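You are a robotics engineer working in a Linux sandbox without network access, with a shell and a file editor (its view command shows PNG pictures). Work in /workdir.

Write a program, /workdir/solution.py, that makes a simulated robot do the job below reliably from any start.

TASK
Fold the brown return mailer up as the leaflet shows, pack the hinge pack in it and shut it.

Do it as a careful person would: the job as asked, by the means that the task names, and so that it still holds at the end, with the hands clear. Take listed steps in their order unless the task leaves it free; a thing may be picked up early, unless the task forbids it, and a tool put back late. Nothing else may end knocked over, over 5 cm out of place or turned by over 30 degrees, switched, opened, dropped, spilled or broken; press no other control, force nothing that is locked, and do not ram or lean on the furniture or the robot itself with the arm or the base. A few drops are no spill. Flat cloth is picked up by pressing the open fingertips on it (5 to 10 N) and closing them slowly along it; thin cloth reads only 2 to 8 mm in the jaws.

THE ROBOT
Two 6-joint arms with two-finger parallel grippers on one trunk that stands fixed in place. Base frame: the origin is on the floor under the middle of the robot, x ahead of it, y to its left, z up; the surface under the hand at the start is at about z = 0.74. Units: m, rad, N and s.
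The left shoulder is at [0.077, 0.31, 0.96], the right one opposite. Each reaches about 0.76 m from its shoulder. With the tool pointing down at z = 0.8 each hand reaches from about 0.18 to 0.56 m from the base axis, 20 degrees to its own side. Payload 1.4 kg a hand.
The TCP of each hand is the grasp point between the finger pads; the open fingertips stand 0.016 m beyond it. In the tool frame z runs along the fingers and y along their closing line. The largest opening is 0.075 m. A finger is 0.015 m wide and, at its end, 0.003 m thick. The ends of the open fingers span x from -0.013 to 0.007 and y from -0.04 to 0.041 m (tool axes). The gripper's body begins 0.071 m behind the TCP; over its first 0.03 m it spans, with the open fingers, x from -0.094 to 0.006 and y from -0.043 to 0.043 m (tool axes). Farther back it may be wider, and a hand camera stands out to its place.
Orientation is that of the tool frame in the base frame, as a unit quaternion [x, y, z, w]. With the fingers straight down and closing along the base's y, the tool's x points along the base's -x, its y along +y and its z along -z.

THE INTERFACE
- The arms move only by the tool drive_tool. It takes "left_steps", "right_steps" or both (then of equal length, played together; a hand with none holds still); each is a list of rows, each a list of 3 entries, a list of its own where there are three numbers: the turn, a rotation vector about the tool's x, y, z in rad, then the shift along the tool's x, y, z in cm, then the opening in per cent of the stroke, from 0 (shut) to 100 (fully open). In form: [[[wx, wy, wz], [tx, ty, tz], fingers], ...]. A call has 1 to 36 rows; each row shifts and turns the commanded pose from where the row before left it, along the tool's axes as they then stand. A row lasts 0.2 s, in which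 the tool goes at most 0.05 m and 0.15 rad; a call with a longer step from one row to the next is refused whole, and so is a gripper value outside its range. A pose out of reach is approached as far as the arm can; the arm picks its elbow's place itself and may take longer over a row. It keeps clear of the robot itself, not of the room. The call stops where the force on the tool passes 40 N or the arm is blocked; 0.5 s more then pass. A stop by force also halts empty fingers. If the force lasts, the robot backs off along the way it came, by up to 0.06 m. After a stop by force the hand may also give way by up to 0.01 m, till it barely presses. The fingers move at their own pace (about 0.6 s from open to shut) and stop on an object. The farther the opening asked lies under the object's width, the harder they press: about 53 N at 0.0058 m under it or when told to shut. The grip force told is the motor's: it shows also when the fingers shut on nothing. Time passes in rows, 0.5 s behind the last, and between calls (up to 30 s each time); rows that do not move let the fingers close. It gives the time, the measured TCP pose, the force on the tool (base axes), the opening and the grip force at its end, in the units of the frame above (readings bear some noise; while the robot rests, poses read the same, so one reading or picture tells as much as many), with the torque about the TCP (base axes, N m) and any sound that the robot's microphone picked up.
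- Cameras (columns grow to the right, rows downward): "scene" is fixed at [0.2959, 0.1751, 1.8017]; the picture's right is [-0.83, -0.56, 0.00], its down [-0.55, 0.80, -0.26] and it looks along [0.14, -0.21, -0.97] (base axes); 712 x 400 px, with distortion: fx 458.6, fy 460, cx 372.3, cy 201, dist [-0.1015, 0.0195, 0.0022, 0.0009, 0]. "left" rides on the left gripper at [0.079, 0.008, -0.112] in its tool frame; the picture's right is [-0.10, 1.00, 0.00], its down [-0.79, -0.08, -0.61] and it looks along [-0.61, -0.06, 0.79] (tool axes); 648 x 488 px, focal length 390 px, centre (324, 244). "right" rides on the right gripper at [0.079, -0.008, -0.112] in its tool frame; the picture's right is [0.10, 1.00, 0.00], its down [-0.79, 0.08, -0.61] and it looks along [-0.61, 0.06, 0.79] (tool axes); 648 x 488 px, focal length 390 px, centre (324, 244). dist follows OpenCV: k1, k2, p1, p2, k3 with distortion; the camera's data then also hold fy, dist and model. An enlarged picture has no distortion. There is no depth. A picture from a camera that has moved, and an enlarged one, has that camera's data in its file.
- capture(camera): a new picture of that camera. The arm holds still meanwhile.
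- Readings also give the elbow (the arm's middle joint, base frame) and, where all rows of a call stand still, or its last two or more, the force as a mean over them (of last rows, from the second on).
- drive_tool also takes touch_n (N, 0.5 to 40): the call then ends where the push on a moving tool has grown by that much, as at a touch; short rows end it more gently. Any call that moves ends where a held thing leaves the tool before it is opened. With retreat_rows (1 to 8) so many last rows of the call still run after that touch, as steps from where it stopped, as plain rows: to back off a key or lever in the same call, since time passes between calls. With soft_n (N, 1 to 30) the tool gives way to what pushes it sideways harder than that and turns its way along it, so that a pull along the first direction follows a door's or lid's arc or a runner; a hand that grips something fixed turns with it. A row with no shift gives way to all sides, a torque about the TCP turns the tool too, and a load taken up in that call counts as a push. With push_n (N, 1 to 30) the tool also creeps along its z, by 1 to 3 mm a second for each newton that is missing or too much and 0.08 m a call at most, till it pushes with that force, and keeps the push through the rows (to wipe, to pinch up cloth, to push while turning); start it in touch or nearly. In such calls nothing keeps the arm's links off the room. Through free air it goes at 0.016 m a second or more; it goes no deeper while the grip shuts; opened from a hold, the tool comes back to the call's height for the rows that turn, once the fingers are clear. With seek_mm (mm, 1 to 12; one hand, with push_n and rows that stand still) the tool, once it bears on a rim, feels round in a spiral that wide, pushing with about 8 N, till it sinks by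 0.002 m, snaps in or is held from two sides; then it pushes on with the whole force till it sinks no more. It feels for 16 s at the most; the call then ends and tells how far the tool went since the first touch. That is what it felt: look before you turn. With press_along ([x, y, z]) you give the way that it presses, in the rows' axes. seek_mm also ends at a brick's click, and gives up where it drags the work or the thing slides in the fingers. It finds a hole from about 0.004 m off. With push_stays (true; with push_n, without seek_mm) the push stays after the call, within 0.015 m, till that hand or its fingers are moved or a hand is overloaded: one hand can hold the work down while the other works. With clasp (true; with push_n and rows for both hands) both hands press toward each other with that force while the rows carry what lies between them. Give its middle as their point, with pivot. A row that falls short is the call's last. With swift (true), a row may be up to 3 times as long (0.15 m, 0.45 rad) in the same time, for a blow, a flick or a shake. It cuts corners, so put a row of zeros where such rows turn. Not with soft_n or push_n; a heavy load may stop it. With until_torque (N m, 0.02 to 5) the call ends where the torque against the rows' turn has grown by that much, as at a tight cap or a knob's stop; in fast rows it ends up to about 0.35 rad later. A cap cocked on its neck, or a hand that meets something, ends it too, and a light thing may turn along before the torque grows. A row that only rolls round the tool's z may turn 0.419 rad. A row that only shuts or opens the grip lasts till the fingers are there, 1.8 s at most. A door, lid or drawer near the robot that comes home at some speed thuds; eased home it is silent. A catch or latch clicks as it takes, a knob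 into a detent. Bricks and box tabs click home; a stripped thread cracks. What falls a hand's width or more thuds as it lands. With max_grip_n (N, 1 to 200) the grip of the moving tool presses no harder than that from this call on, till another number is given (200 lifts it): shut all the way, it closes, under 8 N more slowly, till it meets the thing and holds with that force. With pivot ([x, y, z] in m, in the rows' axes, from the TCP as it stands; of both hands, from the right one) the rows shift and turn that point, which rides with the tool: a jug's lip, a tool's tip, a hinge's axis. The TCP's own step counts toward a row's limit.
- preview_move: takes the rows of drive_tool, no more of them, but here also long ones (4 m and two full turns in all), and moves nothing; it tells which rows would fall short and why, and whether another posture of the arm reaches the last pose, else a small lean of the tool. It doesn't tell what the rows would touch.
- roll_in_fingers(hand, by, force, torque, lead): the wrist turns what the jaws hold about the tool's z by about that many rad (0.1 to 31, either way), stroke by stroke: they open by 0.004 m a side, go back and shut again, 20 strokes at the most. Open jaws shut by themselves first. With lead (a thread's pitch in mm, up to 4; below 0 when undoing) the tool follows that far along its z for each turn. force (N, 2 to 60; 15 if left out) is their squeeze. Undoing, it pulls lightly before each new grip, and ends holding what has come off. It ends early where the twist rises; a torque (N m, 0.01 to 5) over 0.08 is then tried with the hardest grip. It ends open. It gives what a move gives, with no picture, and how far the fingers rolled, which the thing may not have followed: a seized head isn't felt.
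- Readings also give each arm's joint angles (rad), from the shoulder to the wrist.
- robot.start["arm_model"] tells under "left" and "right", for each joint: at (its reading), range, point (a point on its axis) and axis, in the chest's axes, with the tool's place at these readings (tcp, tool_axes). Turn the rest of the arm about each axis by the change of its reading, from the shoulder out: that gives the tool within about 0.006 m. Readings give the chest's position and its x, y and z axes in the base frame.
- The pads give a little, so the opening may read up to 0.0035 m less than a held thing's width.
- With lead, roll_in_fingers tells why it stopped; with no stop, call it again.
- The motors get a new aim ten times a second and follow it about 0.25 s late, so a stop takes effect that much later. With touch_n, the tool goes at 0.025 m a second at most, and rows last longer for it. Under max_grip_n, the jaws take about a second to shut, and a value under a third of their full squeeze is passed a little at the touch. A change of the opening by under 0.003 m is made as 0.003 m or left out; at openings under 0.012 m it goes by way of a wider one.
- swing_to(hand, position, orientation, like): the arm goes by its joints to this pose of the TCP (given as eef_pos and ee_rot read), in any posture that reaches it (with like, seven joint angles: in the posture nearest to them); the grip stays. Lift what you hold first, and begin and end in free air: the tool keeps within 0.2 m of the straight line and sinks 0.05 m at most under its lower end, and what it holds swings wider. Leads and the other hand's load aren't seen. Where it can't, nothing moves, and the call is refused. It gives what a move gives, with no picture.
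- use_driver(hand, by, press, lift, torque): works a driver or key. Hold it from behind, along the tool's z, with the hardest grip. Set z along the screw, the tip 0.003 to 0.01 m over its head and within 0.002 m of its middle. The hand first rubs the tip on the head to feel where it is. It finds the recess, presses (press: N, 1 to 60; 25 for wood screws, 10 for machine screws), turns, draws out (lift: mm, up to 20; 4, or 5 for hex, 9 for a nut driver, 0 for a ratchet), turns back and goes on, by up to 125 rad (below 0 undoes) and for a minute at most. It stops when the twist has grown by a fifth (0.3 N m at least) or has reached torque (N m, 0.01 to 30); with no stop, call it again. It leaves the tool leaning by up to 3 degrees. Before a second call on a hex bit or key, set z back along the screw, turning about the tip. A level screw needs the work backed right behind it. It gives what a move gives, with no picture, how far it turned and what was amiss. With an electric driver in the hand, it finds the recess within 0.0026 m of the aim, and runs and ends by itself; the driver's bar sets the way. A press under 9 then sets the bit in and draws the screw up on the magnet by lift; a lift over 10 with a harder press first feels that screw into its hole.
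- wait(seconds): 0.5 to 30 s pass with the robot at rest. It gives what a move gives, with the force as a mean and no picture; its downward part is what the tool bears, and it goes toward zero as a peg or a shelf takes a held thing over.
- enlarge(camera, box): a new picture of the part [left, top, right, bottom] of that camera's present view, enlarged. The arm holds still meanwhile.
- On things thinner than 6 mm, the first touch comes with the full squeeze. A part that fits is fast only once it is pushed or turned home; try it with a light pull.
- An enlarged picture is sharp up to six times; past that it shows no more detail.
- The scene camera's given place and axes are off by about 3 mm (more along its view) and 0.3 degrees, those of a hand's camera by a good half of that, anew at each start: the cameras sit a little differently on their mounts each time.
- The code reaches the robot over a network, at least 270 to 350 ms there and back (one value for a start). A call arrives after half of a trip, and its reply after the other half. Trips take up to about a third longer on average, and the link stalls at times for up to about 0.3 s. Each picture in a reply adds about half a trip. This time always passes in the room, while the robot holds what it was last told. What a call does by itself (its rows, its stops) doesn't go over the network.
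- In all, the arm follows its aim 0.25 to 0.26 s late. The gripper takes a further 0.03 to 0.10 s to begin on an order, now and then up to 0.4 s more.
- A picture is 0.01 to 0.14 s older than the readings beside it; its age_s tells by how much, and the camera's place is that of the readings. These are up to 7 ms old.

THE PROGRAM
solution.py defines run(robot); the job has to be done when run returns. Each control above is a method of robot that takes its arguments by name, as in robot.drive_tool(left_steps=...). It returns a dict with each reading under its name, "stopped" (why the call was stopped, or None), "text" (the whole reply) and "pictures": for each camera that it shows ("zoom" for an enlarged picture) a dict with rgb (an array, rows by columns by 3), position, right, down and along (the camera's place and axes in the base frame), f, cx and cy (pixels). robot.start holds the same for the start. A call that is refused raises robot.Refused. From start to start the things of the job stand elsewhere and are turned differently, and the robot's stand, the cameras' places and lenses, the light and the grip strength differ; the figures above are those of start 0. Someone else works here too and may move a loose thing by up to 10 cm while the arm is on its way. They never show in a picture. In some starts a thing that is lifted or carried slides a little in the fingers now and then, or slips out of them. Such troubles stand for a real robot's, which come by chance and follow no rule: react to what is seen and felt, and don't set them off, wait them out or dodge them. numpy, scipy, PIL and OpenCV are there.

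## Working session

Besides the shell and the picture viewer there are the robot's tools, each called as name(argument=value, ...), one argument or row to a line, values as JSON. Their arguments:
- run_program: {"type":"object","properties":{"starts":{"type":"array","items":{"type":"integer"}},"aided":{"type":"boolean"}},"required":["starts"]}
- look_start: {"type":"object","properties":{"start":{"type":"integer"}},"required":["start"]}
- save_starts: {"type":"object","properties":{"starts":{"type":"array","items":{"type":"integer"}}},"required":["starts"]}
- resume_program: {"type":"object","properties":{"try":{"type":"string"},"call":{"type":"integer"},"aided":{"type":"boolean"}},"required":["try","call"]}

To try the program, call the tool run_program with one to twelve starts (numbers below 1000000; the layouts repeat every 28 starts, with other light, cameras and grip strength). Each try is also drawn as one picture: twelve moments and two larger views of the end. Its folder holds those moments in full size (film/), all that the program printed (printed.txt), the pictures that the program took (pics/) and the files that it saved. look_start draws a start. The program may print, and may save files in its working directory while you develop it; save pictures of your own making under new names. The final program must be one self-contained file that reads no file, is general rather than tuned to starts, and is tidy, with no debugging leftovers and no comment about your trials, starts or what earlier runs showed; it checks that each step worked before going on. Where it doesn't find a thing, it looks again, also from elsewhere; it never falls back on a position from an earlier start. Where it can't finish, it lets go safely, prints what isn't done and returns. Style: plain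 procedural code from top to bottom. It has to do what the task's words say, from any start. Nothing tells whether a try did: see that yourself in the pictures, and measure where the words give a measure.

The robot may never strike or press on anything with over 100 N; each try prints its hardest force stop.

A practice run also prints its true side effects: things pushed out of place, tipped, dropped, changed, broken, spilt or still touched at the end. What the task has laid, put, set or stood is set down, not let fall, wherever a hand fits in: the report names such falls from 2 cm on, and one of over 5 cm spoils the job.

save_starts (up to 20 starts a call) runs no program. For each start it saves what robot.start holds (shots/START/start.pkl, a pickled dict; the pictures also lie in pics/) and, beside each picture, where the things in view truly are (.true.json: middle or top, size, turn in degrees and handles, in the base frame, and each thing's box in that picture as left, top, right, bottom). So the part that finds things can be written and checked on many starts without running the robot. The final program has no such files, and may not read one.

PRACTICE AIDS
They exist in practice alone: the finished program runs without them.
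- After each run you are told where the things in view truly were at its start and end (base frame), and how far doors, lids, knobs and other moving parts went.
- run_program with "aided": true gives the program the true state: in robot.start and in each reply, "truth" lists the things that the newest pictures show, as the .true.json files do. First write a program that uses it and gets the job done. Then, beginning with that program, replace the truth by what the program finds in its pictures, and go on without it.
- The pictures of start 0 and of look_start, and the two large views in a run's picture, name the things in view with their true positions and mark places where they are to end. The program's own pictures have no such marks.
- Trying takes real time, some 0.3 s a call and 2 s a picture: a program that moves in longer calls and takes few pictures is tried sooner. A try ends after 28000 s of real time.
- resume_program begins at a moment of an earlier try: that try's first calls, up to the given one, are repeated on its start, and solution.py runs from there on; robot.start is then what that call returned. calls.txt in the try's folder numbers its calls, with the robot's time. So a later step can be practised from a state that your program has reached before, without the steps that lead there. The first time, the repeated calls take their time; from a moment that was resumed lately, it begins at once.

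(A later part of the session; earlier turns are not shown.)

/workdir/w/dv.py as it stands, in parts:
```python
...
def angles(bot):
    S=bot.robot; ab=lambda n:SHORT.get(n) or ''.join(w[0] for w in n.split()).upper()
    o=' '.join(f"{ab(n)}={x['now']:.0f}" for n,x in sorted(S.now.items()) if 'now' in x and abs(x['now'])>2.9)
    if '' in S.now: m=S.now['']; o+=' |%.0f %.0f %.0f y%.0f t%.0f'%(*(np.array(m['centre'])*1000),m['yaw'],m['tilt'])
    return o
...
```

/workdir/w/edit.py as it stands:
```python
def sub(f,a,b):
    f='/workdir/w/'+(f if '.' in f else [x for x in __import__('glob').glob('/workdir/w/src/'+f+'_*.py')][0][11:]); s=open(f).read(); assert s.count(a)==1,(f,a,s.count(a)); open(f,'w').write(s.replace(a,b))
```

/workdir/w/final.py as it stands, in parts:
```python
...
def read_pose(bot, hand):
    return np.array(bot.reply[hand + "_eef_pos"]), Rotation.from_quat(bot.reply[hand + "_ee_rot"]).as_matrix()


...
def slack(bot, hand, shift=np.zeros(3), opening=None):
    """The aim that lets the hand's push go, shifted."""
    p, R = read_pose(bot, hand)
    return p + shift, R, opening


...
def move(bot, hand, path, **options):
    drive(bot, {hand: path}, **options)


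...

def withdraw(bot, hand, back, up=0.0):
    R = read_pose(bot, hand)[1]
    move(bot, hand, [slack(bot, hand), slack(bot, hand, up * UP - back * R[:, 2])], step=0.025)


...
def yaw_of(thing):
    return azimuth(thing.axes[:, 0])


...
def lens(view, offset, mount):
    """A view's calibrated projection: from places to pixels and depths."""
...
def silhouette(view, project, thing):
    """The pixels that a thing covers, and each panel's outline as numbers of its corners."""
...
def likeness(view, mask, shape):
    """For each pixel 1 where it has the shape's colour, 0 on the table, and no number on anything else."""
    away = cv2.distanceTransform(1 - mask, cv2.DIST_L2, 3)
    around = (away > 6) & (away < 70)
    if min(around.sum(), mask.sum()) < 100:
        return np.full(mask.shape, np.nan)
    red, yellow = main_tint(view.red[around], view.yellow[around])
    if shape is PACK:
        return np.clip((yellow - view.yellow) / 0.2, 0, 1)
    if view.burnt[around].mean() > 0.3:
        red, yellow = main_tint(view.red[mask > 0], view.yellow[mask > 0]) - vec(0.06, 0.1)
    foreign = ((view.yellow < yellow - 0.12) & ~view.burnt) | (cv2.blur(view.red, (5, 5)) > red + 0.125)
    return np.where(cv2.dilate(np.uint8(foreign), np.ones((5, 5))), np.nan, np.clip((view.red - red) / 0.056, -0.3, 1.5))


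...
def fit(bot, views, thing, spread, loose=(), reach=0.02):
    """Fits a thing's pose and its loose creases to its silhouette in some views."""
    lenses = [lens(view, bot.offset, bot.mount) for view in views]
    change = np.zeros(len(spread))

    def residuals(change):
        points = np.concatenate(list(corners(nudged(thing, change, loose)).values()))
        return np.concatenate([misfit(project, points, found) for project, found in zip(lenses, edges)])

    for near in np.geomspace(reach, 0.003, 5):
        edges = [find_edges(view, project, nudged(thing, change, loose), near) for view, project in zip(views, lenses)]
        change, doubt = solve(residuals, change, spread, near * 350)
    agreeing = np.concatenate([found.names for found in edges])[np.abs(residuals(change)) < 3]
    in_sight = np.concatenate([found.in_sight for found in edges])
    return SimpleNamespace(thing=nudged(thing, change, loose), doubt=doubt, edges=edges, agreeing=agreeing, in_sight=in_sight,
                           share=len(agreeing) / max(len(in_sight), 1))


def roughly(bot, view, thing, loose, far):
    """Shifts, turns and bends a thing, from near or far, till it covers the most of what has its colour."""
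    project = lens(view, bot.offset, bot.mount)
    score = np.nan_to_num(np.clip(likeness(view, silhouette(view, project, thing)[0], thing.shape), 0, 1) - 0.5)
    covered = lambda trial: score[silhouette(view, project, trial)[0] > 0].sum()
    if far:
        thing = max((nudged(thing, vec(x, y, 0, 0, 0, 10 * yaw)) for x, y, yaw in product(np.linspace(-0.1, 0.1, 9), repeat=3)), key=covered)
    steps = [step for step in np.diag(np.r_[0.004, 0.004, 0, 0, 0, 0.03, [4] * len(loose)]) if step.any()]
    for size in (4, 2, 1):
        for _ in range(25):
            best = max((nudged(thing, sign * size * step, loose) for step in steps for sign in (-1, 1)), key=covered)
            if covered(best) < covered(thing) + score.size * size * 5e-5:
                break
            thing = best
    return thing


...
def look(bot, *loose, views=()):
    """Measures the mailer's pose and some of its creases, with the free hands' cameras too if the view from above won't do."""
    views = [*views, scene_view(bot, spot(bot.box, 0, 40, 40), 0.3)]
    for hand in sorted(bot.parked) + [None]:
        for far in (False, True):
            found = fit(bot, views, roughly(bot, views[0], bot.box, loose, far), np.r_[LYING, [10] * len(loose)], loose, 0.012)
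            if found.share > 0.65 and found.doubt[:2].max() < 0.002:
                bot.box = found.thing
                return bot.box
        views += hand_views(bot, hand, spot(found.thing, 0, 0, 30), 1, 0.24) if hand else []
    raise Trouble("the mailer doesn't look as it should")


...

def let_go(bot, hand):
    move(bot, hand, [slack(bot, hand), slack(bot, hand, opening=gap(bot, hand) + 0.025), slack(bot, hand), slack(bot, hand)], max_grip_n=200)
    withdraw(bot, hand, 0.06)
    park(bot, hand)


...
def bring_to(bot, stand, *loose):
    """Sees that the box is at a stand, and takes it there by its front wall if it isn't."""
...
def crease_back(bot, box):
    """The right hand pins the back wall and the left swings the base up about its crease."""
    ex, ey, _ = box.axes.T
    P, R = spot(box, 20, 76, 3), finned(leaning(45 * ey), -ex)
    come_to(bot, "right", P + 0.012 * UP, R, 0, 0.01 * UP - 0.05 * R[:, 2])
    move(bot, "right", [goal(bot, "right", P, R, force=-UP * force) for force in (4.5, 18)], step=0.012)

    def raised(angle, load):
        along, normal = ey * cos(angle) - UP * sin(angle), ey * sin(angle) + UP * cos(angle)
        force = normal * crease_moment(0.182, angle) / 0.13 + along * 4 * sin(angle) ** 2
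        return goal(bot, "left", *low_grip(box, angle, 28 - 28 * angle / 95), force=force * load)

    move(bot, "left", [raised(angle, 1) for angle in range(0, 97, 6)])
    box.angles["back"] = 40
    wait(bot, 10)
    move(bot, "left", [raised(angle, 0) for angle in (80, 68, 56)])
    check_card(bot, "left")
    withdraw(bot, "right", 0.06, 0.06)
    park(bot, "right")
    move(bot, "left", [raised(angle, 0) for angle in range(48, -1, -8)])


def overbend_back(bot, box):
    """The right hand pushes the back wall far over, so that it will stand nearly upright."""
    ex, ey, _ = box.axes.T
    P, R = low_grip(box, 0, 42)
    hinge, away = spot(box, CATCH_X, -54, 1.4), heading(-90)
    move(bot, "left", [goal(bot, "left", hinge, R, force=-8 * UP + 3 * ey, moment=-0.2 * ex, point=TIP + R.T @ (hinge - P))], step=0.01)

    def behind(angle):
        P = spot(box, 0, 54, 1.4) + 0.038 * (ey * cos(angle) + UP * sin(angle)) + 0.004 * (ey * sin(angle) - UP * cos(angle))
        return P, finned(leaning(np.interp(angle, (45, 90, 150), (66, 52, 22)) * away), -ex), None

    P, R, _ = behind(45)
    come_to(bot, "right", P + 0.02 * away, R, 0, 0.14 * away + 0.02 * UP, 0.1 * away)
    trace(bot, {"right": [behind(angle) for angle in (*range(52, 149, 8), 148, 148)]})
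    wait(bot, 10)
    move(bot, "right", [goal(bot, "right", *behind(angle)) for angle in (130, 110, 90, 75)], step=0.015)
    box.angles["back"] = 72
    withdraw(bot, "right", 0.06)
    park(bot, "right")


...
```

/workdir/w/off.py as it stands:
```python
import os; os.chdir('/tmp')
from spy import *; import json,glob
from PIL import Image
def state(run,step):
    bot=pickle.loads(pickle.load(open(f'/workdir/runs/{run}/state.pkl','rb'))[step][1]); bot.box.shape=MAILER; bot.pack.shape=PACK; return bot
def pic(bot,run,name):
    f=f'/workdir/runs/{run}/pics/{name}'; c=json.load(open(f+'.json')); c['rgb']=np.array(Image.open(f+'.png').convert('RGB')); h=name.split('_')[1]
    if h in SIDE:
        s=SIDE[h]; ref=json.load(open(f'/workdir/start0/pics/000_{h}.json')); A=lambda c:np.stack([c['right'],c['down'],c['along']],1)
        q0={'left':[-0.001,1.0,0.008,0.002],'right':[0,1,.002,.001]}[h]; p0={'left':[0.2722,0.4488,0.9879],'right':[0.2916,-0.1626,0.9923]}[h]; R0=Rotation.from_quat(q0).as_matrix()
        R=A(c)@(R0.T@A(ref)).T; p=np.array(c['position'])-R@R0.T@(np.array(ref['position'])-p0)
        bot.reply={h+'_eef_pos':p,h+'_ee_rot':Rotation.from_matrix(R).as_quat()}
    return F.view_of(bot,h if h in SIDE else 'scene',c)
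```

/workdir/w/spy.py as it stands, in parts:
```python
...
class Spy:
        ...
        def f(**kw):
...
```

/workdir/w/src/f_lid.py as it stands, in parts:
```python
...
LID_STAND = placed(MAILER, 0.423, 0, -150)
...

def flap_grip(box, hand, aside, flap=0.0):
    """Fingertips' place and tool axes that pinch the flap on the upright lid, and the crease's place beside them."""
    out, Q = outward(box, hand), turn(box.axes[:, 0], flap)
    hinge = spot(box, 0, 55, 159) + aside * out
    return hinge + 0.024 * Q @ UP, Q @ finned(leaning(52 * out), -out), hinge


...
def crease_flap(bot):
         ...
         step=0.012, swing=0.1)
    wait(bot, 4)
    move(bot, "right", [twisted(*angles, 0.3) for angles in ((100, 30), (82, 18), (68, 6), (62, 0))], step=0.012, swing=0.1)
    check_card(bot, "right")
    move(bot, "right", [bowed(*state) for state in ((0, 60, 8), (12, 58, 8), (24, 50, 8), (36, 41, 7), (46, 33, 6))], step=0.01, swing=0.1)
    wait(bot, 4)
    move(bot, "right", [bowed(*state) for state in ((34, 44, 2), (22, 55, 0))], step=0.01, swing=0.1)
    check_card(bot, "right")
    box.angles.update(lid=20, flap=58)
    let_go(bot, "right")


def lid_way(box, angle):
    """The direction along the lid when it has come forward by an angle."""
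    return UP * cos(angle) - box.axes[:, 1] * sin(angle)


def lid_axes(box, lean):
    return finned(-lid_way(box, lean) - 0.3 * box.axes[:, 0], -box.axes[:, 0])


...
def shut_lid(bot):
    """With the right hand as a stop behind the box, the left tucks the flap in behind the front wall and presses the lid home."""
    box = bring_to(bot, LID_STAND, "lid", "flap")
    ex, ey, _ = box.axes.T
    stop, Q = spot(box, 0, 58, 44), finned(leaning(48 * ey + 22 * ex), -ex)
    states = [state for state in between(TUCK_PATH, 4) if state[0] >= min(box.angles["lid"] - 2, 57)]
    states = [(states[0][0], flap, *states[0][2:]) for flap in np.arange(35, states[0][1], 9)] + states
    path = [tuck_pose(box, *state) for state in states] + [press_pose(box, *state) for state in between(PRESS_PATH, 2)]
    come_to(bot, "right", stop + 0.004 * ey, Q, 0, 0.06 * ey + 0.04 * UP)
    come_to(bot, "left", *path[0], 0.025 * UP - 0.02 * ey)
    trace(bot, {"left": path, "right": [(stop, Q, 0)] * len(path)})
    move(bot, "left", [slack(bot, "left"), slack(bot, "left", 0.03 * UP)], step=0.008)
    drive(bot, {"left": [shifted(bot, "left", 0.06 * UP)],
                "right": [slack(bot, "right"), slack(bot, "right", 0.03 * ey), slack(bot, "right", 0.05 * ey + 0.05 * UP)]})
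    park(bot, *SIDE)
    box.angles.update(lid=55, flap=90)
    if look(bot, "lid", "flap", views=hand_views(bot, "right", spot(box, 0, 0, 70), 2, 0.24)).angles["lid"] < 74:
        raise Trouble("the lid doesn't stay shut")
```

```bash
cd /workdir; w/G "073*" "SEEN|==|!!|crease_flap |let_go|carry" 140 's/ (L|R)(BE|FE|IW|OW|WT|LW)=[0-9]+//g; s/ (B|F)=(8[89]|9[01])//g; s/ P4.*//; s/<[a-z_]* / /'; w/G "073*" "trace<shut" 140 's/ (L|R)(BE|FE|IW|OW|WT|LW)=[0-9]+//g; s/ (B|F)=(8[89]|9[01])//g; s/ P4.*//; s/trace<[a-z_]* //; s/ r\(.*g0//' | awk 'NR%2==1'
```

```text
# 073_start24
== STEP 8 fold the flap after call 428
  SEEN at 408 9 y-92 err -1.7 -0.3 y-0.8 sh1.17 n133 lid=-1 // 
[435] carry r(-9 -64 27) f(-5 4 -1) c6 g2 |414 0 744 y-149 t1
[436] let_go r(58 -58 27) f(-1 -0 0) c1 g27 |414 -1 741 y-150 t0
[437] withdraw r(86 -57 77) f(7 2 1) c5 g27 |414 -1 741 y-150 t0
[438] park r(315 278 181) f(1 2 -0) c3 g27 |414 -1 741 y-150 t0
  SEEN at 416 3 y-149 err -1.8 4.3 y0.4 sh1.04 n106 lid=-1 // 
[445] crease_flap r(11 132 127) f(-2 1 -11) c5 g2 Lid=3 Flap=116 |419 -11 777 y-150 t41
[446] crease_flap r(11 133 127) f(-2 1 -10) c6 g2 Lid=3 Flap=116 |419 -11 777 y-150 t41
[447] crease_flap r(11 37 169) f(-3 -1 -2) c2 g2 Flap=65 |409 3 743 y-150 t1
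[448] crease_flap r(11 -45 130) f(-2 1 -7) c7 g2 Lid=44 Flap=35 |409 2 741 y-149 t0
[449] crease_flap r(11 -45 130) f(-2 1 -7) c6 g2 Lid=44 Flap=35 |409 2 741 y-149 t0
[450] crease_flap r(10 -8 155) f(2 4 0) c2 g2 Lid=22 Flap=55 |411 1 742 y-149 t0
[451] let_go r(11 -8 153) f(-0 2 -1) c0 g27 Lid=22 Flap=55 |411 1 741 y-150 t0
[452] withdraw r(27 -26 158) f(-1 2 0) c2 g27 Lid=22 Flap=55 |411 1 741 y-150 t0
[453] park r(312 282 183) f(1 4 -1) c4 g27 Lid=20 Flap=53 |408 20 741 y-158 t0
== STEP 9 shut the lid after call 453
  SEEN at 412 20 y-159 err 0.4 0.4 y-0.8 sh0.99 n172 lid=17 flap=57 // Lid=20 Flap=53 
[458] trace r(32 -69 58) f(-21 -1 -40) c2 g34 Lid=21 Flap=66 |438 20 741 y-163 t0
== TROUBLE shut the lid : a move was cut short @ shut_lid bring_to take_front pinch come_to settle trace drive
# 073_start24
```

```bash
cd /workdir/w; python3 - <<'E'
from edit import sub
sub('e','''def let_go(bot, hand):
    move(bot, hand, [slack(bot, hand), slack(bot, hand, opening=gap(bot, hand) + 0.025), slack(bot, hand), slack(bot, hand)], max_grip_n=200)
    withdraw(bot, hand, 0.06)
''','''def let_go(bot, hand, away=None):
    move(bot, hand, [slack(bot, hand), slack(bot, hand, opening=gap(bot, hand) + 0.025), slack(bot, hand), slack(bot, hand)], max_grip_n=200)
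    withdraw(bot, hand, away)
''')
sub('a','''def withdraw(bot, hand, back, up=0.0):
    R = read_pose(bot, hand)[1]
    move(bot, hand, [slack(bot, hand), slack(bot, hand, up * UP - back * R[:, 2])], step=0.025)
''','''def withdraw(bot, hand, away=None):
    """Draws the hand off by a shift, or else back along its fingers."""
    away = -0.06 * read_pose(bot, hand)[1][:, 2] if away is None else away
    move(bot, hand, [slack(bot, hand), slack(bot, hand, away)], step=0.025)
''')
sub('e','withdraw(bot, "right", 0.06, 0.06)','withdraw(bot, "right", 0.06 * (UP - R[:, 2]))')
sub('e','withdraw(bot, "right", 0.06)','withdraw(bot, "right")')
sub('f','''    box.angles.update(lid=20, flap=58)
    let_go(bot, "right")''','''    box.angles.update(lid=20, flap=55)
    let_go(bot, "right", 0.05 * lid_way(box, 75))''')
sub('f','box = bring_to(bot, LID_STAND, "lid", "flap")','box = look(bot, "lid", "flap")')
s=open('src/f_lid.py').read()
a=s.index('def lid_way'); b=s.index('def lid_axes'); blk=s[a:b]; s=s[:a]+s[b:]; s=s.replace('def flap_grip',blk+'def flap_grip'); open('src/f_lid.py','w').write(s)
E
./sol "'070_start24',8"
```

```text
(no output)
```

resume_program(
  try="070_start24",
  call=428,
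  aided=true,
)

```text
start 24: the program ran to its end; ended at 990 s after 77 calls; force stops 0; side effects: none; picture: runs/074_start24/film.png
truly, at the start (base frame, m): brown return mailer middle [0.449, -0.07, 0.741], turned 175.0 degrees; hinge pack middle [0.574, 0.25, 0.753], turned -89.0 degrees; brown return mailer inside top [0.448, -0.074, 0.743], turned 175.0 degrees; brown return mailer right back ear middle [0.328, -0.138, 0.741], turned to 0.0 degrees (shut 90.0, open 0.0); brown return mailer right lid wing middle [0.333, -0.221, 0.741], turned to 0.0 degrees (shut 90.0, open 0.0); brown return mailer right wall top middle [0.3, -0.056, 0.741], turned to 0.0 degrees (shut 90.0, open 0.0); brown return mailer right outer wall middle [0.329, -0.059, 0.741], turned to -0.0 degrees (shut 90.0, open 0.0); brown return mailer right inner wall middle [0.27, -0.053, 0.741], turned to 0.0 degrees (shut 90.0, open 0.0); brown return mailer back wall middle [0.441, -0.151, 0.741], turned to -0.0 degrees (shut 90.0, open 0.0); brown return mailer lid middle [0.434, -0.229, 0.741], turned to -0.0 degrees (shut 90.0, open 0.0); brown return mailer right front ear middle [0.343, 0.019, 0.741], turned to -0.0 degrees (shut 90.0, open 0.0); brown return mailer tuck flap middle [0.427, -0.304, 0.741], turned to -0.0 degrees (shut 90.0, open 0.0); brown return mailer front wall middle [0.456, 0.01, 0.741], turned to 0.0 degrees (shut 90.0, open 0.0); brown return mailer left lid wing middle [0.534, -0.24, 0.741], turned to 0.0 degrees (shut 90.0, open 0.0); brown return mailer left back ear middle [0.554, -0.16, 0.741], turned to 0.0 degrees (shut 90.0, open 0.0); brown return mailer left outer wall middle [0.568, -0.082, 0.741], turned to -0.0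 degrees (shut 90.0, open 0.0)
truly, at the end (base frame, m): brown return mailer right wall top middle [0.333, -0.045, 0.795], turned to 80.0 degrees (shut 90.0, open 0.0); brown return mailer right outer wall middle [0.33, -0.046, 0.768], turned to 89.6 degrees (shut 90.0, open 0.0); brown return mailer right inner wall middle [0.336, -0.043, 0.77], turned to 99.1 degrees (shut 90.0, open 0.0); brown return mailer right lid wing middle [0.34, -0.041, 0.773], turned to 88.8 degrees (shut 90.0, open 0.0); brown return mailer front wall middle [0.384, 0.047, 0.768], turned to 89.1 degrees (shut 90.0, open 0.0); brown return mailer tuck flap middle [0.386, 0.045, 0.767], turned to 88.3 degrees (shut 90.0, open 0.0); seat cover middle [0.612, -0.619, 0.798], its own corners [[0.482, -0.736, 0.799], [0.73, -0.741, 0.799], [0.737, -0.509, 0.799], [0.489, -0.504, 0.799]], 100% lying open; brown return mailer back wall middle [0.438, -0.046, 0.768], turned to 91.3 degrees (shut 90.0, open 0.0); stool seat board middle [0.61, -0.62, 0.789], turned 0.0 degrees; brown return mailer left wall top middle [0.49, 0.045, 0.795], turned to 80.4 degrees (shut 90.0, open 0.0); brown return mailer left lid wing middle [0.483, 0.041, 0.773], turned to 88.8 degrees (shut 90.0, open 0.0); brown return mailer left inner wall middle [0.486, 0.043, 0.77], turned to 98.7 degrees (shut 90.0, open 0.0); brown return mailer left outer wall middle [0.493, 0.046, 0.768], turned to 89.5 degrees (shut 90.0, open 0.0); brown return mailer lid middle [0.412, 0.0, 0.792], turned to 91.2 degrees (shut 90.0, open 0.0)
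truly, parts that move: brown return mailer right back ear turns from 90 (shut) to 0 (open) degrees: 0 at the start, 0 to 0 on the way, 0 at the end; brown return mailer right lid wing turns from 90 (shut) to 0 (open) degrees: 0 at the start, 0 to 88.8 on the way, 88.8 at the end; brown return mailer right wall top turns from 90 (shut) to 0 (open) degrees: 0 at the start, 0 to 80 on the way, 80 at the end; brown return mailer right outer wall turns from 90 (shut) to 0 (open) degrees: -0 at the start, -0 to 89.6 on the way, 89.6 at the end; brown return mailer right inner wall turns from 90 (shut) to 0 (open) degrees: 0 at the start, 0 to 99.2 on the way, 99.1 at the end; brown return mailer back wall turns from 90 (shut) to 0 (open) degrees: -0 at the start, -0 to 91.4 on the way, 91.3 at the end; brown return mailer lid turns from 90 (shut) to 0 (open) degrees: -0 at the start, -0.9 to 91.2 on the way, 91.2 at the end; brown return mailer right front ear turns from 90 (shut) to 0 (open) degrees: -0 at the start, -0 to -0 on the way, -0 at the end
TROUBLE 9 the lid doesn't stay shut
```

```bash
cd /workdir; cat > w/H <<'E'
#!/bin/bash
/workdir/w/G "$1" "$2" ${3:-140} "s/ (L|R)(BE|FE|IW|OW|WT|LW)=[0-9]+//g; s/ (B|F)=(8[89]|9[01])//g; s/ P[0-9]+,.*//; s/<[a-z_]* / /; $4"
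E
chmod +x w/H; w/H "074*" "SEEN|==|!!|withdraw|park" | tail -n +4; w/H "074*" "trace<shut" 140 's/trace //; s/ r\(.*g0//' | awk 'NR%2==1'
```

```text
[436] withdraw r(90 -59 76) f(-2 -0 1) c4 g27 |413 -1 741 y-150 t0
[437] park r(317 277 180) f(-5 8 4) c7 g27 |413 -1 741 y-150 t0
  SEEN at 415 3 y-150 err -2.0 4.1 y-0.5 sh1.08 n117 lid=-1 // 
[449] withdraw r(6 -57 168) f(1 1 -0) c6 g27 Lid=21 Flap=56 |411 2 741 y-150 t0
[450] park r(307 290 183) f(-1 1 -1) c2 g27 Lid=21 Flap=56 |411 2 741 y-150 t0
== STEP 9 shut the lid after call 450
  SEEN at 415 2 y-151 err -0.0 0.3 y-1.0 sh1.04 n128 lid=23 flap=55 // Lid=21 Flap=56 
[499] park l(-86 -406 177) f(-4 -1 3) c2 g42 r(303 289 178) f(0 1 1) c1 g0 Flap=88 |411 0 741 y-150 t0
[504] park r(304 289 180) f(0 -0 -1) c3 g0 Flap=88 |411 0 741 y-150 t0
  SEEN at 415 -0 y-150 err 0.7 0.2 y-0.4 sh0.74 n315 lid=67 flap=107 // Flap=88 
== TROUBLE shut the lid : the lid doesn't stay shut @ shut_lid
# 074_start24
[459] l(0 7 171) f(-3 3 2) c8 g47 Lid=21 Flap=56 |411 2 741 y-150 t0
[461] l(-1 4 166) f(-5 10 4) c3 g47 Lid=22 Flap=61 |411 2 741 y-150 t0
[463] l(-0 4 157) f(-4 12 2) c3 g47 Lid=22 Flap=74 |411 2 741 y-150 t0
[465] l(-2 1 147) f(-1 7 0) c9 g47 Lid=25 Flap=88 |411 2 741 y-150 t0
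[467] l(-1 -4 141) f(-1 4 -0) c8 g47 Lid=29 Flap=90 |411 2 741 y-150 t0
[469] l(0 -9 131) f(-1 2 -1) c6 g44 Lid=34 Flap=97 |411 1 741 y-150 t0
[471] l(-0 -15 121) f(-1 1 -3) c7 g41 Lid=40 Flap=104 |411 1 741 y-150 t0
[473] l(-0 -20 111) f(-0 1 -1) c3 g38 Lid=44 Flap=110 |411 0 741 y-150 t0
[475] l(0 -21 107) f(-1 -0 -1) c2 g36 Lid=44 Flap=116 |411 0 741 y-150 t0
[477] l(0 -24 103) f(-4 1 -5) c5 g36 Lid=46 Flap=116 |411 0 741 y-150 t0
[479] l(-0 -33 88) f(-3 5 -3) c4 g33 Lid=58 Flap=113 |411 0 741 y-150 t0
[481] l(1 -33 81) f(-2 0 -1) c5 g33 Lid=63 Flap=113 |412 0 741 y-150 t0
[483] l(1 -34 77) f(-2 1 -3) c7 g33 Lid=65 Flap=112 |412 0 741 y-150 t0
[485] l(1 -37 71) f(-2 4 2) c3 g30 Lid=71 Flap=108 |412 0 741 y-150 t0
[487] l(1 -38 70) f(-1 3 2) c2 g30 Lid=73 Flap=102 |412 -1 741 y-150 t0
[489] l(-0 -43 72) f(-1 4 1) c2 g36 Lid=73 Flap=102 |412 0 741 y-150 t0
[491] l(-1 -43 72) f(-4 11 -2) c3 g39 Lid=73 Flap=102 |411 0 741 y-150 t0
[493] l(-1 -47 57) f(-3 10 -3) c4 g42 Lid=84 Flap=95 |411 0 741 y-150 t0
[495] l(-1 -48 47) f(-1 5 -3) c6 g42 Lid=91 Flap=88 |411 0 741 y-150 t0
```

```bash
cd /workdir; ls runs/074*/fit* runs/074*/pics | tail; cp $(ls runs/074*/fit_* | tail -n 1) w/m.jpg
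```

```text
495_zoom.json
495_zoom.png
509_zoom.json
509_zoom.png
560_right.json
560_right.png
563_right.json
563_right.png
565_zoom.json
565_zoom.png
```

View /workdir/w/m.jpg

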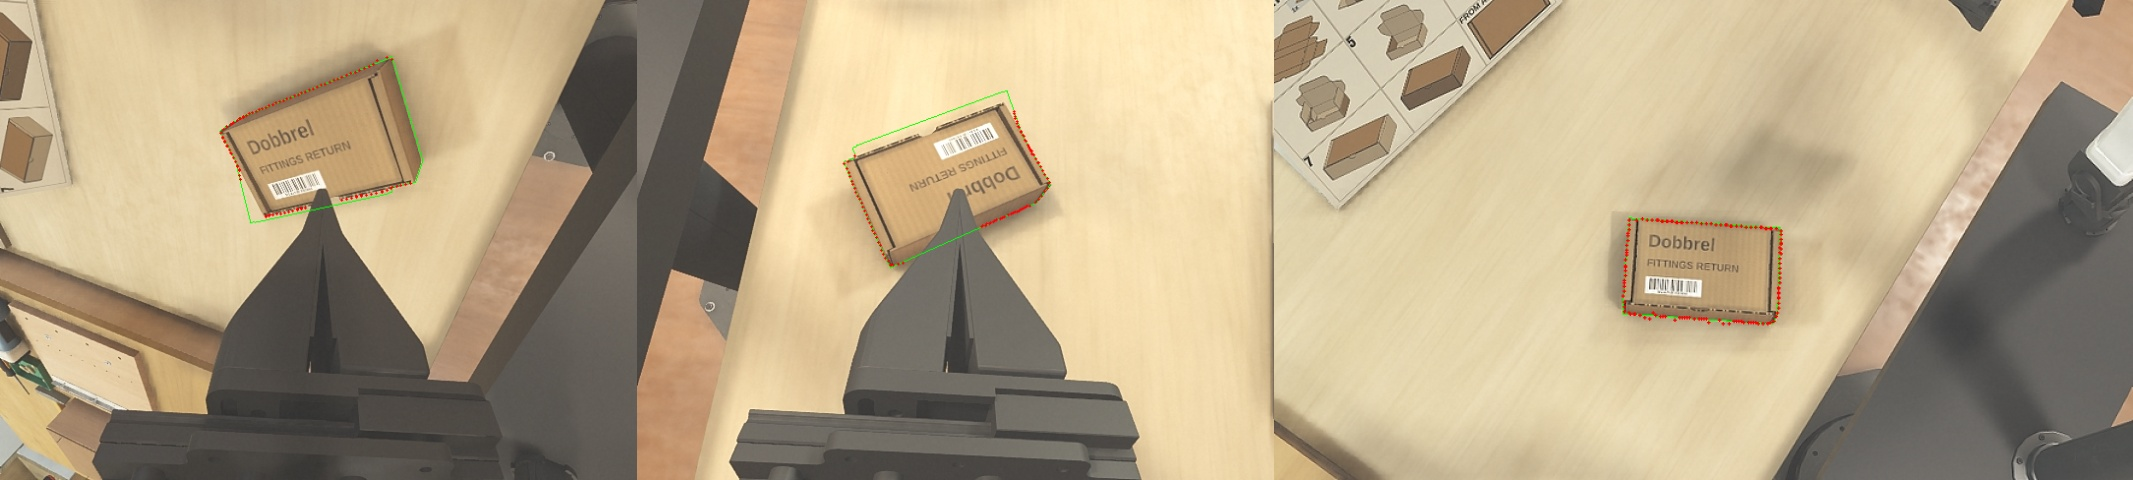

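```bash
cd /workdir/w; cat > t10.py <<'E'
from off import *
run='074_start24'; bot=state(run,9); bot.box.origin=vec(.415,.002,.74)
vs=[pic(bot,run,n) for n in ('560_right','563_right','565_zoom')]
bot.box.angles.update(lid=55,flap=90)
for v in vs:
    r=roughly(bot,v,bot.box,('lid','flap'),False); print(np.round(r.origin*1000),round(yaw_of(r)),r.angles['lid'],r.angles['flap'])
ims=[]
for v in vs:
    pr=lens(v,bot.offset,bot.mount); L=likeness(v,silhouette(v,pr,bot.box)[0],MAILER); ims.append(cv2.resize(np.uint8(np.clip(np.nan_to_num(L,nan=-.3)*140+42,0,255)),(480,360)))
cv2.imwrite('/workdir/w/m.png',np.hstack(ims))
E
python3 t10.py
```

```text
[415.  -2. 740.] -150 83.0 90.0
[415. -14. 740.] -150 63.0 106.0
[415.   2. 740.] -150 55 90
```

View /workdir/w/m.png

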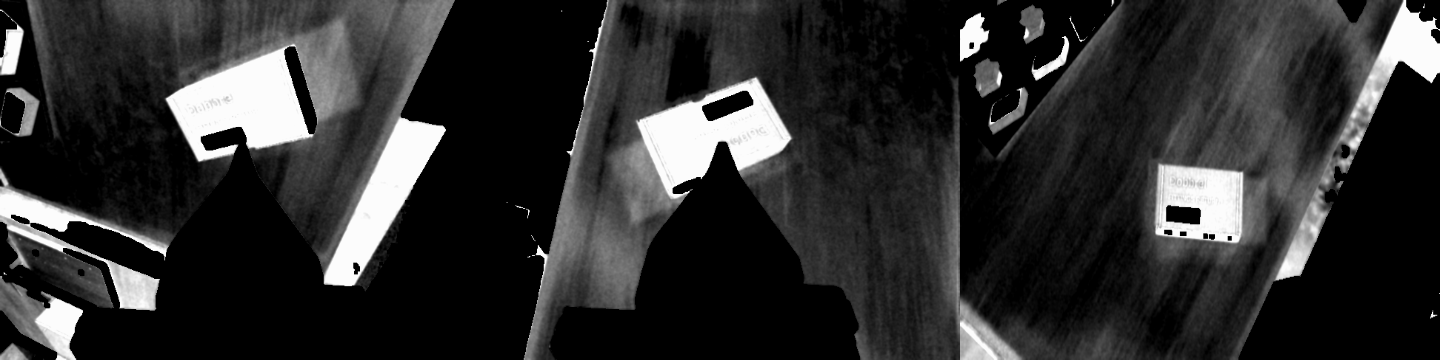

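```bash
cd /workdir/w; python3 - <<'E'
from edit import sub
sub('b','(cv2.blur(view.red, (5, 5)) > red + 0.125)','((cv2.blur(view.red, (5, 5)) > red + 0.125) & (away > 8))')
sub('b','''def roughly(bot, view, thing, loose, far):''','''def roughly(bot, views, thing, loose, far):''')
sub('b','''    project = lens(view, bot.offset, bot.mount)
    score = np.nan_to_num(np.clip(likeness(view, silhouette(view, project, thing)[0], thing.shape), 0, 1) - 0.5)
    covered = lambda trial: score[silhouette(view, project, trial)[0] > 0].sum()
''','''    lenses = [lens(view, bot.offset, bot.mount) for view in views]
    masks = lambda trial: [silhouette(view, project, trial)[0] for view, project in zip(views, lenses)]
    scores = [np.nan_to_num(np.clip(likeness(view, mask, thing.shape), 0, 1) - 0.5) for view, mask in zip(views, masks(thing))]
    covered = lambda trial: sum(score[mask > 0].sum() / score.size for score, mask in zip(scores, masks(trial)))
''')
sub('b','covered(thing) + score.size * size * 5e-5','covered(thing) + size * 5e-5')
sub('c','roughly(bot, views[0], bot.box','roughly(bot, views, bot.box')
E
./mk; cat > t10.py <<'E'
from off import *
def tst(bot,vs,loose):
    r=roughly(bot,vs,bot.box,loose,False); f=F.fit(bot,vs,r,np.r_[LYING,[10]*len(loose)],loose,0.012); t=f.thing
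    print(np.round(t.origin*1000,1),round(yaw_of(t),1),[(round(r.angles[n]),round(t.angles[n])) for n in loose],'%.2f'%f.share,len(f.agreeing))
run='074_start24'; bot=state(run,9); bot.box.origin=vec(.415,.002,.74)
tst(bot,[pic(bot,run,'495_zoom')],('lid',)); 
b=bot.box.angles.copy(); bot.box.angles.update(lid=0,flap=0); tst(bot,[pic(bot,run,'495_zoom')],('lid',)); bot.box.angles=b
tst(bot,[pic(bot,run,'509_zoom')],('lid','flap'))
bot.box.angles.update(lid=55,flap=90); tst(bot,[pic(bot,run,n) for n in ('560_right','563_right','565_zoom')],('lid','flap'))
run='072_start24'; names=sorted(x.split('/')[-1][:-4] for x in glob.glob(f'/workdir/runs/{run}/pics/*.png')); print(names[-4:])
tst(bot,[pic(bot,run,n) for n in names[-3:]],('lid','flap'))
E
python3 t10.py; grep SEEN ../runs/072*/log.txt | tail -n 1
```

```text
[416.3  -1.2 740. ] -150.1 [(-12, -9)] 0.94 164
[416.5  -1.  740. ] -150.2 [(0, 0)] 0.97 128
[414.5   1.9 740. ] -150.7 [(20, 23), (55, 55)] 1.00 156
[4.158e+02 3.000e-01 7.400e+02] -150.4 [(83, 87), (86, 86)] 0.99 486
['515_zoom', '575_right', '577_right', '579_zoom']
[419.7   5.3 740. ] -149.7 [(3, 1), (78, 74)] 1.00 418
  SEEN at 420 5 y-150 err 1.0 0.3 y0.2 sh1.03 n352 lid=1 flap=71 // B=91 F=90 LIW=99 LOW=90 LWT=80 RIW=99 RLW=83 ROW=90 RWT=80 Flap=68 
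```

```bash
cd /workdir/w; ./sol "tries=3"
```

```text
(no output)
```

run_program(
  starts=[0,1,2],
  aided=true,
)

```text
start 0: the program ran to its end; ended at 813 s after 380 calls; force stops 0; side effects: mailer front is still touched; picture: runs/075_start0/film.png
truly, at the start (base frame, m): brown return mailer middle [0.395, -0.1, 0.741], turned -95.0 degrees; hinge pack middle [0.508, 0.188, 0.753], turned -88.0 degrees; brown return mailer inside top [0.399, -0.101, 0.743], turned -95.0 degrees; brown return mailer right front ear middle [0.307, -0.207, 0.741], turned to -0.0 degrees (shut 90.0, open 0.0); brown return mailer front wall middle [0.315, -0.094, 0.741], turned to -0.0 degrees (shut 90.0, open 0.0); brown return mailer right outer wall middle [0.385, -0.22, 0.741], turned to -0.0 degrees (shut 90.0, open 0.0); brown return mailer right wall top middle [0.383, -0.25, 0.741], turned to 0.0 degrees (shut 90.0, open 0.0); brown return mailer right inner wall middle [0.381, -0.279, 0.741], turned to 0.0 degrees (shut 90.0, open 0.0); brown return mailer right back ear middle [0.465, -0.22, 0.741], turned to 0.0 degrees (shut 90.0, open 0.0); brown return mailer left front ear middle [0.325, 0.019, 0.741], turned to -0.0 degrees (shut 90.0, open 0.0); brown return mailer back wall middle [0.475, -0.107, 0.741], turned to -0.0 degrees (shut 90.0, open 0.0); brown return mailer left outer wall middle [0.404, 0.019, 0.741], turned to -0.0 degrees (shut 90.0, open 0.0); brown return mailer left wall top middle [0.406, 0.049, 0.741], turned to 0.0 degrees (shut 90.0, open 0.0); brown return mailer right lid wing middle [0.547, -0.214, 0.741], turned to 0.0 degrees (shut 90.0, open 0.0); brown return mailer left back ear middle [0.483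, 0.007, 0.741], turned to 0.0 degrees (shut 90.0, open 0.0); brown return mailer lid middle [0.554, -0.113, 0.741], turned to -0.0 degrees (shut 90.0, open 0.0)
truly, at the end (base frame, m): brown return mailer middle [0.392, -0.006, 0.754], turned -89.0 degrees; hinge pack middle [0.544, 0.275, 0.753], turned -90.0 degrees; brown return mailer inside top [0.397, -0.006, 0.755], turned -89.0 degrees; brown return mailer right front ear middle [0.331, -0.12, 0.789], turned to 0.0 degrees (shut 90.0, open 0.0); brown return mailer front wall middle [0.328, -0.007, 0.788], turned to 54.9 degrees (shut 90.0, open 0.0); brown return mailer left inner wall middle [0.389, 0.173, 0.752], turned to 0.1 degrees (shut 90.0, open 0.0); brown return mailer right outer wall middle [0.395, -0.126, 0.757], turned to 0.4 degrees (shut 90.0, open 0.0); brown return mailer left wall top middle [0.39, 0.144, 0.752], turned to 0.1 degrees (shut 90.0, open 0.0); brown return mailer right wall top middle [0.395, -0.156, 0.758], turned to -0.1 degrees (shut 90.0, open 0.0); brown return mailer left outer wall middle [0.39, 0.114, 0.752], turned to 1.1 degrees (shut 90.0, open 0.0); brown return mailer right inner wall middle [0.396, -0.185, 0.759], turned to -0.0 degrees (shut 90.0, open 0.0); brown return mailer back wall middle [0.453, -0.005, 0.77], turned to 84.4 degrees (shut 90.0, open 0.0); brown return mailer right back ear middle [0.459, -0.118, 0.769], turned to -10.1 degrees (shut 90.0, open 0.0); brown return mailer left front ear middle [0.349, 0.081, 0.795], turned to 96.3 degrees (shut 90.0, open 0.0); brown return mailer right lid wing middle [0.476, -0.104, 0.849], turned to 0.8 degrees (shut 90.0, open 0.0); brown return mailer left back ear middle [0.428, 0.085, 0.773],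 turned to 88.9 degrees (shut 90.0, open 0.0)
truly, parts that move: brown return mailer right front ear turns from 90 (shut) to 0 (open) degrees: -0 at the start, -0 to 0.1 on the way, 0 at the end; brown return mailer front wall turns from 90 (shut) to 0 (open) degrees: -0 at the start, -0.1 to 114.9 on the way, 54.9 at the end; brown return mailer right outer wall turns from 90 (shut) to 0 (open) degrees: -0 at the start, -0 to 1.4 on the way, 0.4 at the end; brown return mailer right wall top turns from 90 (shut) to 0 (open) degrees: 0 at the start, -0.1 to 0 on the way, -0.1 at the end; brown return mailer right inner wall turns from 90 (shut) to 0 (open) degrees: 0 at the start, 0 to 0 on the way, -0 at the end; brown return mailer right back ear turns from 90 (shut) to 0 (open) degrees: 0 at the start, -25.4 to 1.1 on the way, -10.1 at the end; brown return mailer left front ear turns from 90 (shut) to 0 (open) degrees: -0 at the start, -0 to 168.5 on the way, 96.3 at the end; brown return mailer back wall turns from 90 (shut) to 0 (open) degrees: -0 at the start, -0 to 146.9 on the way, 84.4 at the end
TROUBLE 1 the hinge pack isn't in the jaws
TROUBLE 3 a move was cut short
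TROUBLE 3 a move was cut short
TROUBLE 3 a move was cut short

start 1: the program ran to its end; ended at 1222 s after 608 calls; force stops 0; side effects: none; picture: runs/075_start1/film.png
truly, at the start (base frame, m): brown return mailer middle [0.449, -0.132, 0.741], turned -120.0 degrees; hinge pack middle [0.634, 0.132, 0.753], turned -91.0 degrees; brown return mailer inside top [0.453, -0.134, 0.743], turned -120.0 degrees; brown return mailer right outer wall middle [0.389, -0.237, 0.741], turned to -0.0 degrees (shut 90.0, open 0.0); brown return mailer right wall top middle [0.374, -0.262, 0.741], turned to 0.0 degrees (shut 90.0, open 0.0); brown return mailer right front ear middle [0.324, -0.191, 0.741], turned to -0.0 degrees (shut 90.0, open 0.0); brown return mailer right inner wall middle [0.36, -0.288, 0.741], turned to 0.0 degrees (shut 90.0, open 0.0); brown return mailer right back ear middle [0.461, -0.27, 0.741], turned to 0.0 degrees (shut 90.0, open 0.0); brown return mailer front wall middle [0.38, -0.092, 0.741], turned to 0.0 degrees (shut 90.0, open 0.0); brown return mailer back wall middle [0.519, -0.173, 0.741], turned to -0.0 degrees (shut 90.0, open 0.0); brown return mailer right lid wing middle [0.538, -0.3, 0.741], turned to 0.0 degrees (shut 90.0, open 0.0); brown return mailer lid middle [0.587, -0.212, 0.741], turned to -0.0 degrees (shut 90.0, open 0.0); brown return mailer left front ear middle [0.437, 0.005, 0.741], turned to -0.0 degrees (shut 90.0, open 0.0); brown return mailer left outer wall middle [0.509, -0.028, 0.741], turned to -0.0 degrees (shut 90.0, open 0.0); brown return mailer left back ear middle [0.574, -0.074, 0.741], turned to 0.0 degrees (shut 90.0, open 0.0); brown return mailer left wall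 top middle [0.524, -0.003, 0.741], turned to 0.0 degrees (shut 90.0, open 0.0)
truly, at the end (base frame, m): brown return mailer middle [0.423, -0.009, 0.741], turned -149.0 degrees; hinge pack middle [0.436, -0.031, 0.756], turned -149.0 degrees; brown return mailer inside top [0.425, -0.013, 0.743], turned -149.0 degrees; brown return mailer right wall top middle [0.345, -0.055, 0.795], turned to 81.6 degrees (shut 90.0, open 0.0); brown return mailer right outer wall middle [0.342, -0.057, 0.768], turned to 89.5 degrees (shut 90.0, open 0.0); brown return mailer right inner wall middle [0.348, -0.053, 0.769], turned to 97.6 degrees (shut 90.0, open 0.0); brown return mailer right lid wing middle [0.352, -0.051, 0.773], turned to 88.8 degrees (shut 90.0, open 0.0); brown return mailer front wall middle [0.395, 0.038, 0.768], turned to 89.2 degrees (shut 90.0, open 0.0); brown return mailer back wall middle [0.45, -0.055, 0.768], turned to 91.2 degrees (shut 90.0, open 0.0); brown return mailer tuck flap middle [0.396, 0.035, 0.768], turned to 88.6 degrees (shut 90.0, open 0.0); brown return mailer lid middle [0.423, -0.01, 0.793], turned to 90.9 degrees (shut 90.0, open 0.0); brown return mailer left wall top middle [0.5, 0.037, 0.795], turned to 81.4 degrees (shut 90.0, open 0.0); brown return mailer left lid wing middle [0.493, 0.033, 0.773], turned to 88.8 degrees (shut 90.0, open 0.0)
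truly, parts that move: brown return mailer right outer wall turns from 90 (shut) to 0 (open) degrees: -0 at the start, -0 to 90.5 on the way, 89.5 at the end; brown return mailer right wall top turns from 90 (shut) to 0 (open) degrees: 0 at the start, -0.1 to 99 on the way, 81.6 at the end; brown return mailer right front ear turns from 90 (shut) to 0 (open) degrees: -0 at the start, -0 to 167.8 on the way, 89.5 at the end; brown return mailer right inner wall turns from 90 (shut) to 0 (open) degrees: 0 at the start, 0 to 107.5 on the way, 97.6 at the end; brown return mailer right back ear turns from 90 (shut) to 0 (open) degrees: 0 at the start, -18.8 to 150.4 on the way, 89.5 at the end; brown return mailer front wall turns from 90 (shut) to 0 (open) degrees: 0 at the start, 0 to 116.2 on the way, 89.2 at the end; brown return mailer back wall turns from 90 (shut) to 0 (open) degrees: -0 at the start, -0 to 144.5 on the way, 91.2 at the end; brown return mailer right lid wing turns from 90 (shut) to 0 (open) degrees: 0 at the start, 0 to 141 on the way, 88.8 at the end
TROUBLE 2 the mailer doesn't look as it should
TROUBLE 3 a move was cut short
DONE

start 2: the program ran to its end; ended at 600 s after 253 calls; force stops 0; side effects: mailer front is still touched; picture: runs/075_start2/film.png
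truly, at the start (base frame, m): brown return mailer middle [0.363, -0.149, 0.741], turned 15.0 degrees; hinge pack middle [0.574, 0.07, 0.753], turned -89.0 degrees; brown return mailer inside top [0.362, -0.145, 0.743], turned 15.0 degrees; brown return mailer left front ear middle [0.273, -0.254, 0.741], turned to -0.0 degrees (shut 90.0, open 0.0); brown return mailer front wall middle [0.383, -0.226, 0.741], turned to 0.0 degrees (shut 90.0, open 0.0); brown return mailer left outer wall middle [0.247, -0.179, 0.741], turned to -0.0 degrees (shut 90.0, open 0.0); brown return mailer left wall top middle [0.218, -0.186, 0.741], turned to -0.0 degrees (shut 90.0, open 0.0); brown return mailer left inner wall middle [0.19, -0.194, 0.741], turned to -0.0 degrees (shut 90.0, open 0.0); brown return mailer left back ear middle [0.233, -0.1, 0.741], turned to 0.0 degrees (shut 90.0, open 0.0); brown return mailer back wall middle [0.343, -0.071, 0.741], turned to -0.0 degrees (shut 90.0, open 0.0); brown return mailer right front ear middle [0.493, -0.197, 0.741], turned to -0.0 degrees (shut 90.0, open 0.0); brown return mailer right outer wall middle [0.479, -0.119, 0.741], turned to -0.0 degrees (shut 90.0, open 0.0); brown return mailer right wall top middle [0.508, -0.111, 0.741], turned to 0.0 degrees (shut 90.0, open 0.0); brown return mailer right back ear middle [0.453, -0.044, 0.741], turned to 0.0 degrees (shut 90.0, open 0.0); brown return mailer left lid wing middle [0.225, -0.019, 0.741], turned to 0.0 degrees (shut 90.0, open 0.0); brown return mailer lid middle [0.323, 0.006, 0.741], turned to -0.0 degrees (shut 90.0, open 0.0)
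truly, at the end (base frame, m): brown return mailer middle [0.397, -0.011, 0.745], turned 166.0 degrees; hinge pack middle [0.575, 0.218, 0.753], turned -30.0 degrees; brown return mailer inside top [0.396, -0.015, 0.746], turned 166.0 degrees; brown return mailer right front ear middle [0.305, 0.09, 0.758], turned to 0.0 degrees (shut 90.0, open 0.0); brown return mailer front wall middle [0.415, 0.064, 0.759], turned to 24.7 degrees (shut 90.0, open 0.0); brown return mailer right outer wall middle [0.28, 0.018, 0.744], turned to 0.8 degrees (shut 90.0, open 0.0); brown return mailer right wall top middle [0.251, 0.025, 0.744], turned to 0.0 degrees (shut 90.0, open 0.0); brown return mailer right inner wall middle [0.223, 0.031, 0.745], turned to 0.0 degrees (shut 90.0, open 0.0); brown return mailer right back ear middle [0.272, -0.046, 0.765], turned to -8.9 degrees (shut 90.0, open 0.0); brown return mailer back wall middle [0.383, -0.07, 0.768], turned to 78.2 degrees (shut 90.0, open 0.0); brown return mailer left front ear middle [0.525, 0.037, 0.759], turned to 0.0 degrees (shut 90.0, open 0.0); brown return mailer right lid wing middle [0.279, -0.065, 0.845], turned to 1.3 degrees (shut 90.0, open 0.0); brown return mailer lid middle [0.378, -0.089, 0.844], turned to -0.1 degrees (shut 90.0, open 0.0); brown return mailer left outer wall middle [0.514, -0.039, 0.745], turned to -0.0 degrees (shut 90.0, open 0.0); brown return mailer left wall top middle [0.543, -0.046, 0.745], turned to -0.0 degrees (shut 90.0, open 0.0); brown return mailer left back ear middle [0.492, -0.099, 0.766], turned to -8.9 degrees (shut 90.0, open 0.0)
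truly, parts that move: brown return mailer left front ear turns from 90 (shut) to 0 (open) degrees: -0 at the start, -0 to 0.1 on the way, 0 at the end; brown return mailer front wall turns from 90 (shut) to 0 (open) degrees: 0 at the start, -0.1 to 44.6 on the way, 24.7 at the end; brown return mailer left outer wall turns from 90 (shut) to 0 (open) degrees: -0 at the start, -0 to 1.1 on the way, -0 at the end; brown return mailer left wall top turns from 90 (shut) to 0 (open) degrees: -0 at the start, -0.1 to -0 on the way, -0 at the end; brown return mailer left inner wall turns from 90 (shut) to 0 (open) degrees: -0 at the start, -0 to 0.1 on the way, 0 at the end; brown return mailer left back ear turns from 90 (shut) to 0 (open) degrees: 0 at the start, -21.7 to 0.1 on the way, -8.9 at the end; brown return mailer back wall turns from 90 (shut) to 0 (open) degrees: -0 at the start, -0.1 to 145.6 on the way, 78.2 at the end; brown return mailer right front ear turns from 90 (shut) to 0 (open) degrees: -0 at the start, -0 to -0 on the way, 0 at the end
TROUBLE 2 the mailer doesn't look as it should
TROUBLE 2 the mailer doesn't look as it should
TROUBLE 2 the mailer doesn't look as it should
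```

```bash
cd /workdir; w/H "075*" "TROUBLE|DONE|!!|STEP [2359]" 200
```

```text
# 075_start0
== TROUBLE lay the blank ready : the hinge pack isn't in the jaws @ make_ready set_pack_aside take_pack check_pack
== STEP 2 raise the front and the back wall after call 123
== STEP 3 fold the left ears and side wall after call 193
[253] come_to l(-231 -0 23) f(-11 5 -8) c2 g0 r(54 -69 50) f(-0 7 4) c1 g2 B=84 F=51 RBE=-10 |407 1 756 y-89 t14
== TROUBLE fold the left ears and side wall : a move was cut short @ close_end roll_side come_to move drive
[310] come_to l(-238 -3 22) f(1 4 -9) c10 g0 r(55 -72 49) f(0 6 3) c2 g2 B=84 F=52 RBE=-10 |391 -4 756 y-89 t13
[311] trace l(-237 2 21) f(-1 7 -15) c12 g0 r(55 -72 49) f(0 6 3) c3 g2 B=84 F=52 RBE=-10 |391 -4 756 y-89 t13
[312] trace l(-236 2 20) f(-6 10 -21) c9 g0 r(55 -72 49) f(0 6 3) c2 g2 B=84 F=52 RBE=-10 |390 -4 756 y-89 t13
[313] trace l(-235 2 19) f(-12 12 -26) c16 g0 r(55 -72 49) f(0 6 3) c2 g2 B=84 F=52 RBE=-10 |390 -4 756 y-89 t13
[314] roll_side l(-234 6 21) f(142 -57 13) c0 g0 r(56 -72 49) f(-0 6 3) c1 g2 B=84 F=52 RBE=-10 |391 -4 756 y-89 t13
== TROUBLE fold the left ears and side wall : a move was cut short @ close_end roll_side move drive
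[316] withdraw l(-267 -3 37) f(-52 11 0) c1 g25 r(56 -72 49) f(-0 6 3) c1 g2 B=84 F=52 RBE=-10 |390 -4 756 y-89 t13
[380] come_to l(-235 -2 22) f(-0 1 -9) c1 g0 r(56 -74 45) f(-0 8 7) c1 g2 B=84 F=55 RBE=-10 |392 -6 754 y-89 t11
== TROUBLE fold the left ears and side wall : a move was cut short @ close_end roll_side come_to move drive
# 075_start1
== STEP 2 raise the front and the back wall after call 119
== TROUBLE raise the front and the back wall : the mailer doesn't look as it should @ raise_walls wrapped_ look
== STEP 3 fold the left ears and side wall after call 194
[254] come_to l(-236 -3 22) f(-2 3 -7) c5 g0 r(55 -68 51) f(-0 -2 2) c1 g2 B=82 F=51 RBE=-7 |409 -5 756 y-91 t15
== TROUBLE fold the left ears and side wall : a move was cut short @ close_end roll_side come_to move drive
[343] seat_tabs l(-93 -15 11) f(4 1 -15) c15 g14 r(55 -62 22) f(-2 2 -12) c14 g2 B=86 RBE=-7 |399 -9 741 y-90 t0
[435] seat_tabs r(92 -10 14) f(-4 1 -16) c17 g14 |413 -3 741 y-91 t0
== STEP 5 pack the hinge pack after call 438
== STEP 9 shut the lid after call 551
== DONE
# 075_start2
== STEP 2 raise the front and the back wall after call 155
== TROUBLE raise the front and the back wall : the mailer doesn't look as it should @ raise_walls wrapped_ look
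== TROUBLE raise the front and the back wall : the mailer doesn't look as it should @ raise_walls wrapped_ look
[244] catch_front l(70 -143 39) f(-7 -1 -6) c6 g45 B=79 F=18 LBE=-9 RBE=-9 |400 -11 741 y168 t0
== TROUBLE raise the front and the back wall : the mailer doesn't look as it should @ raise_walls wrapped_ look
```

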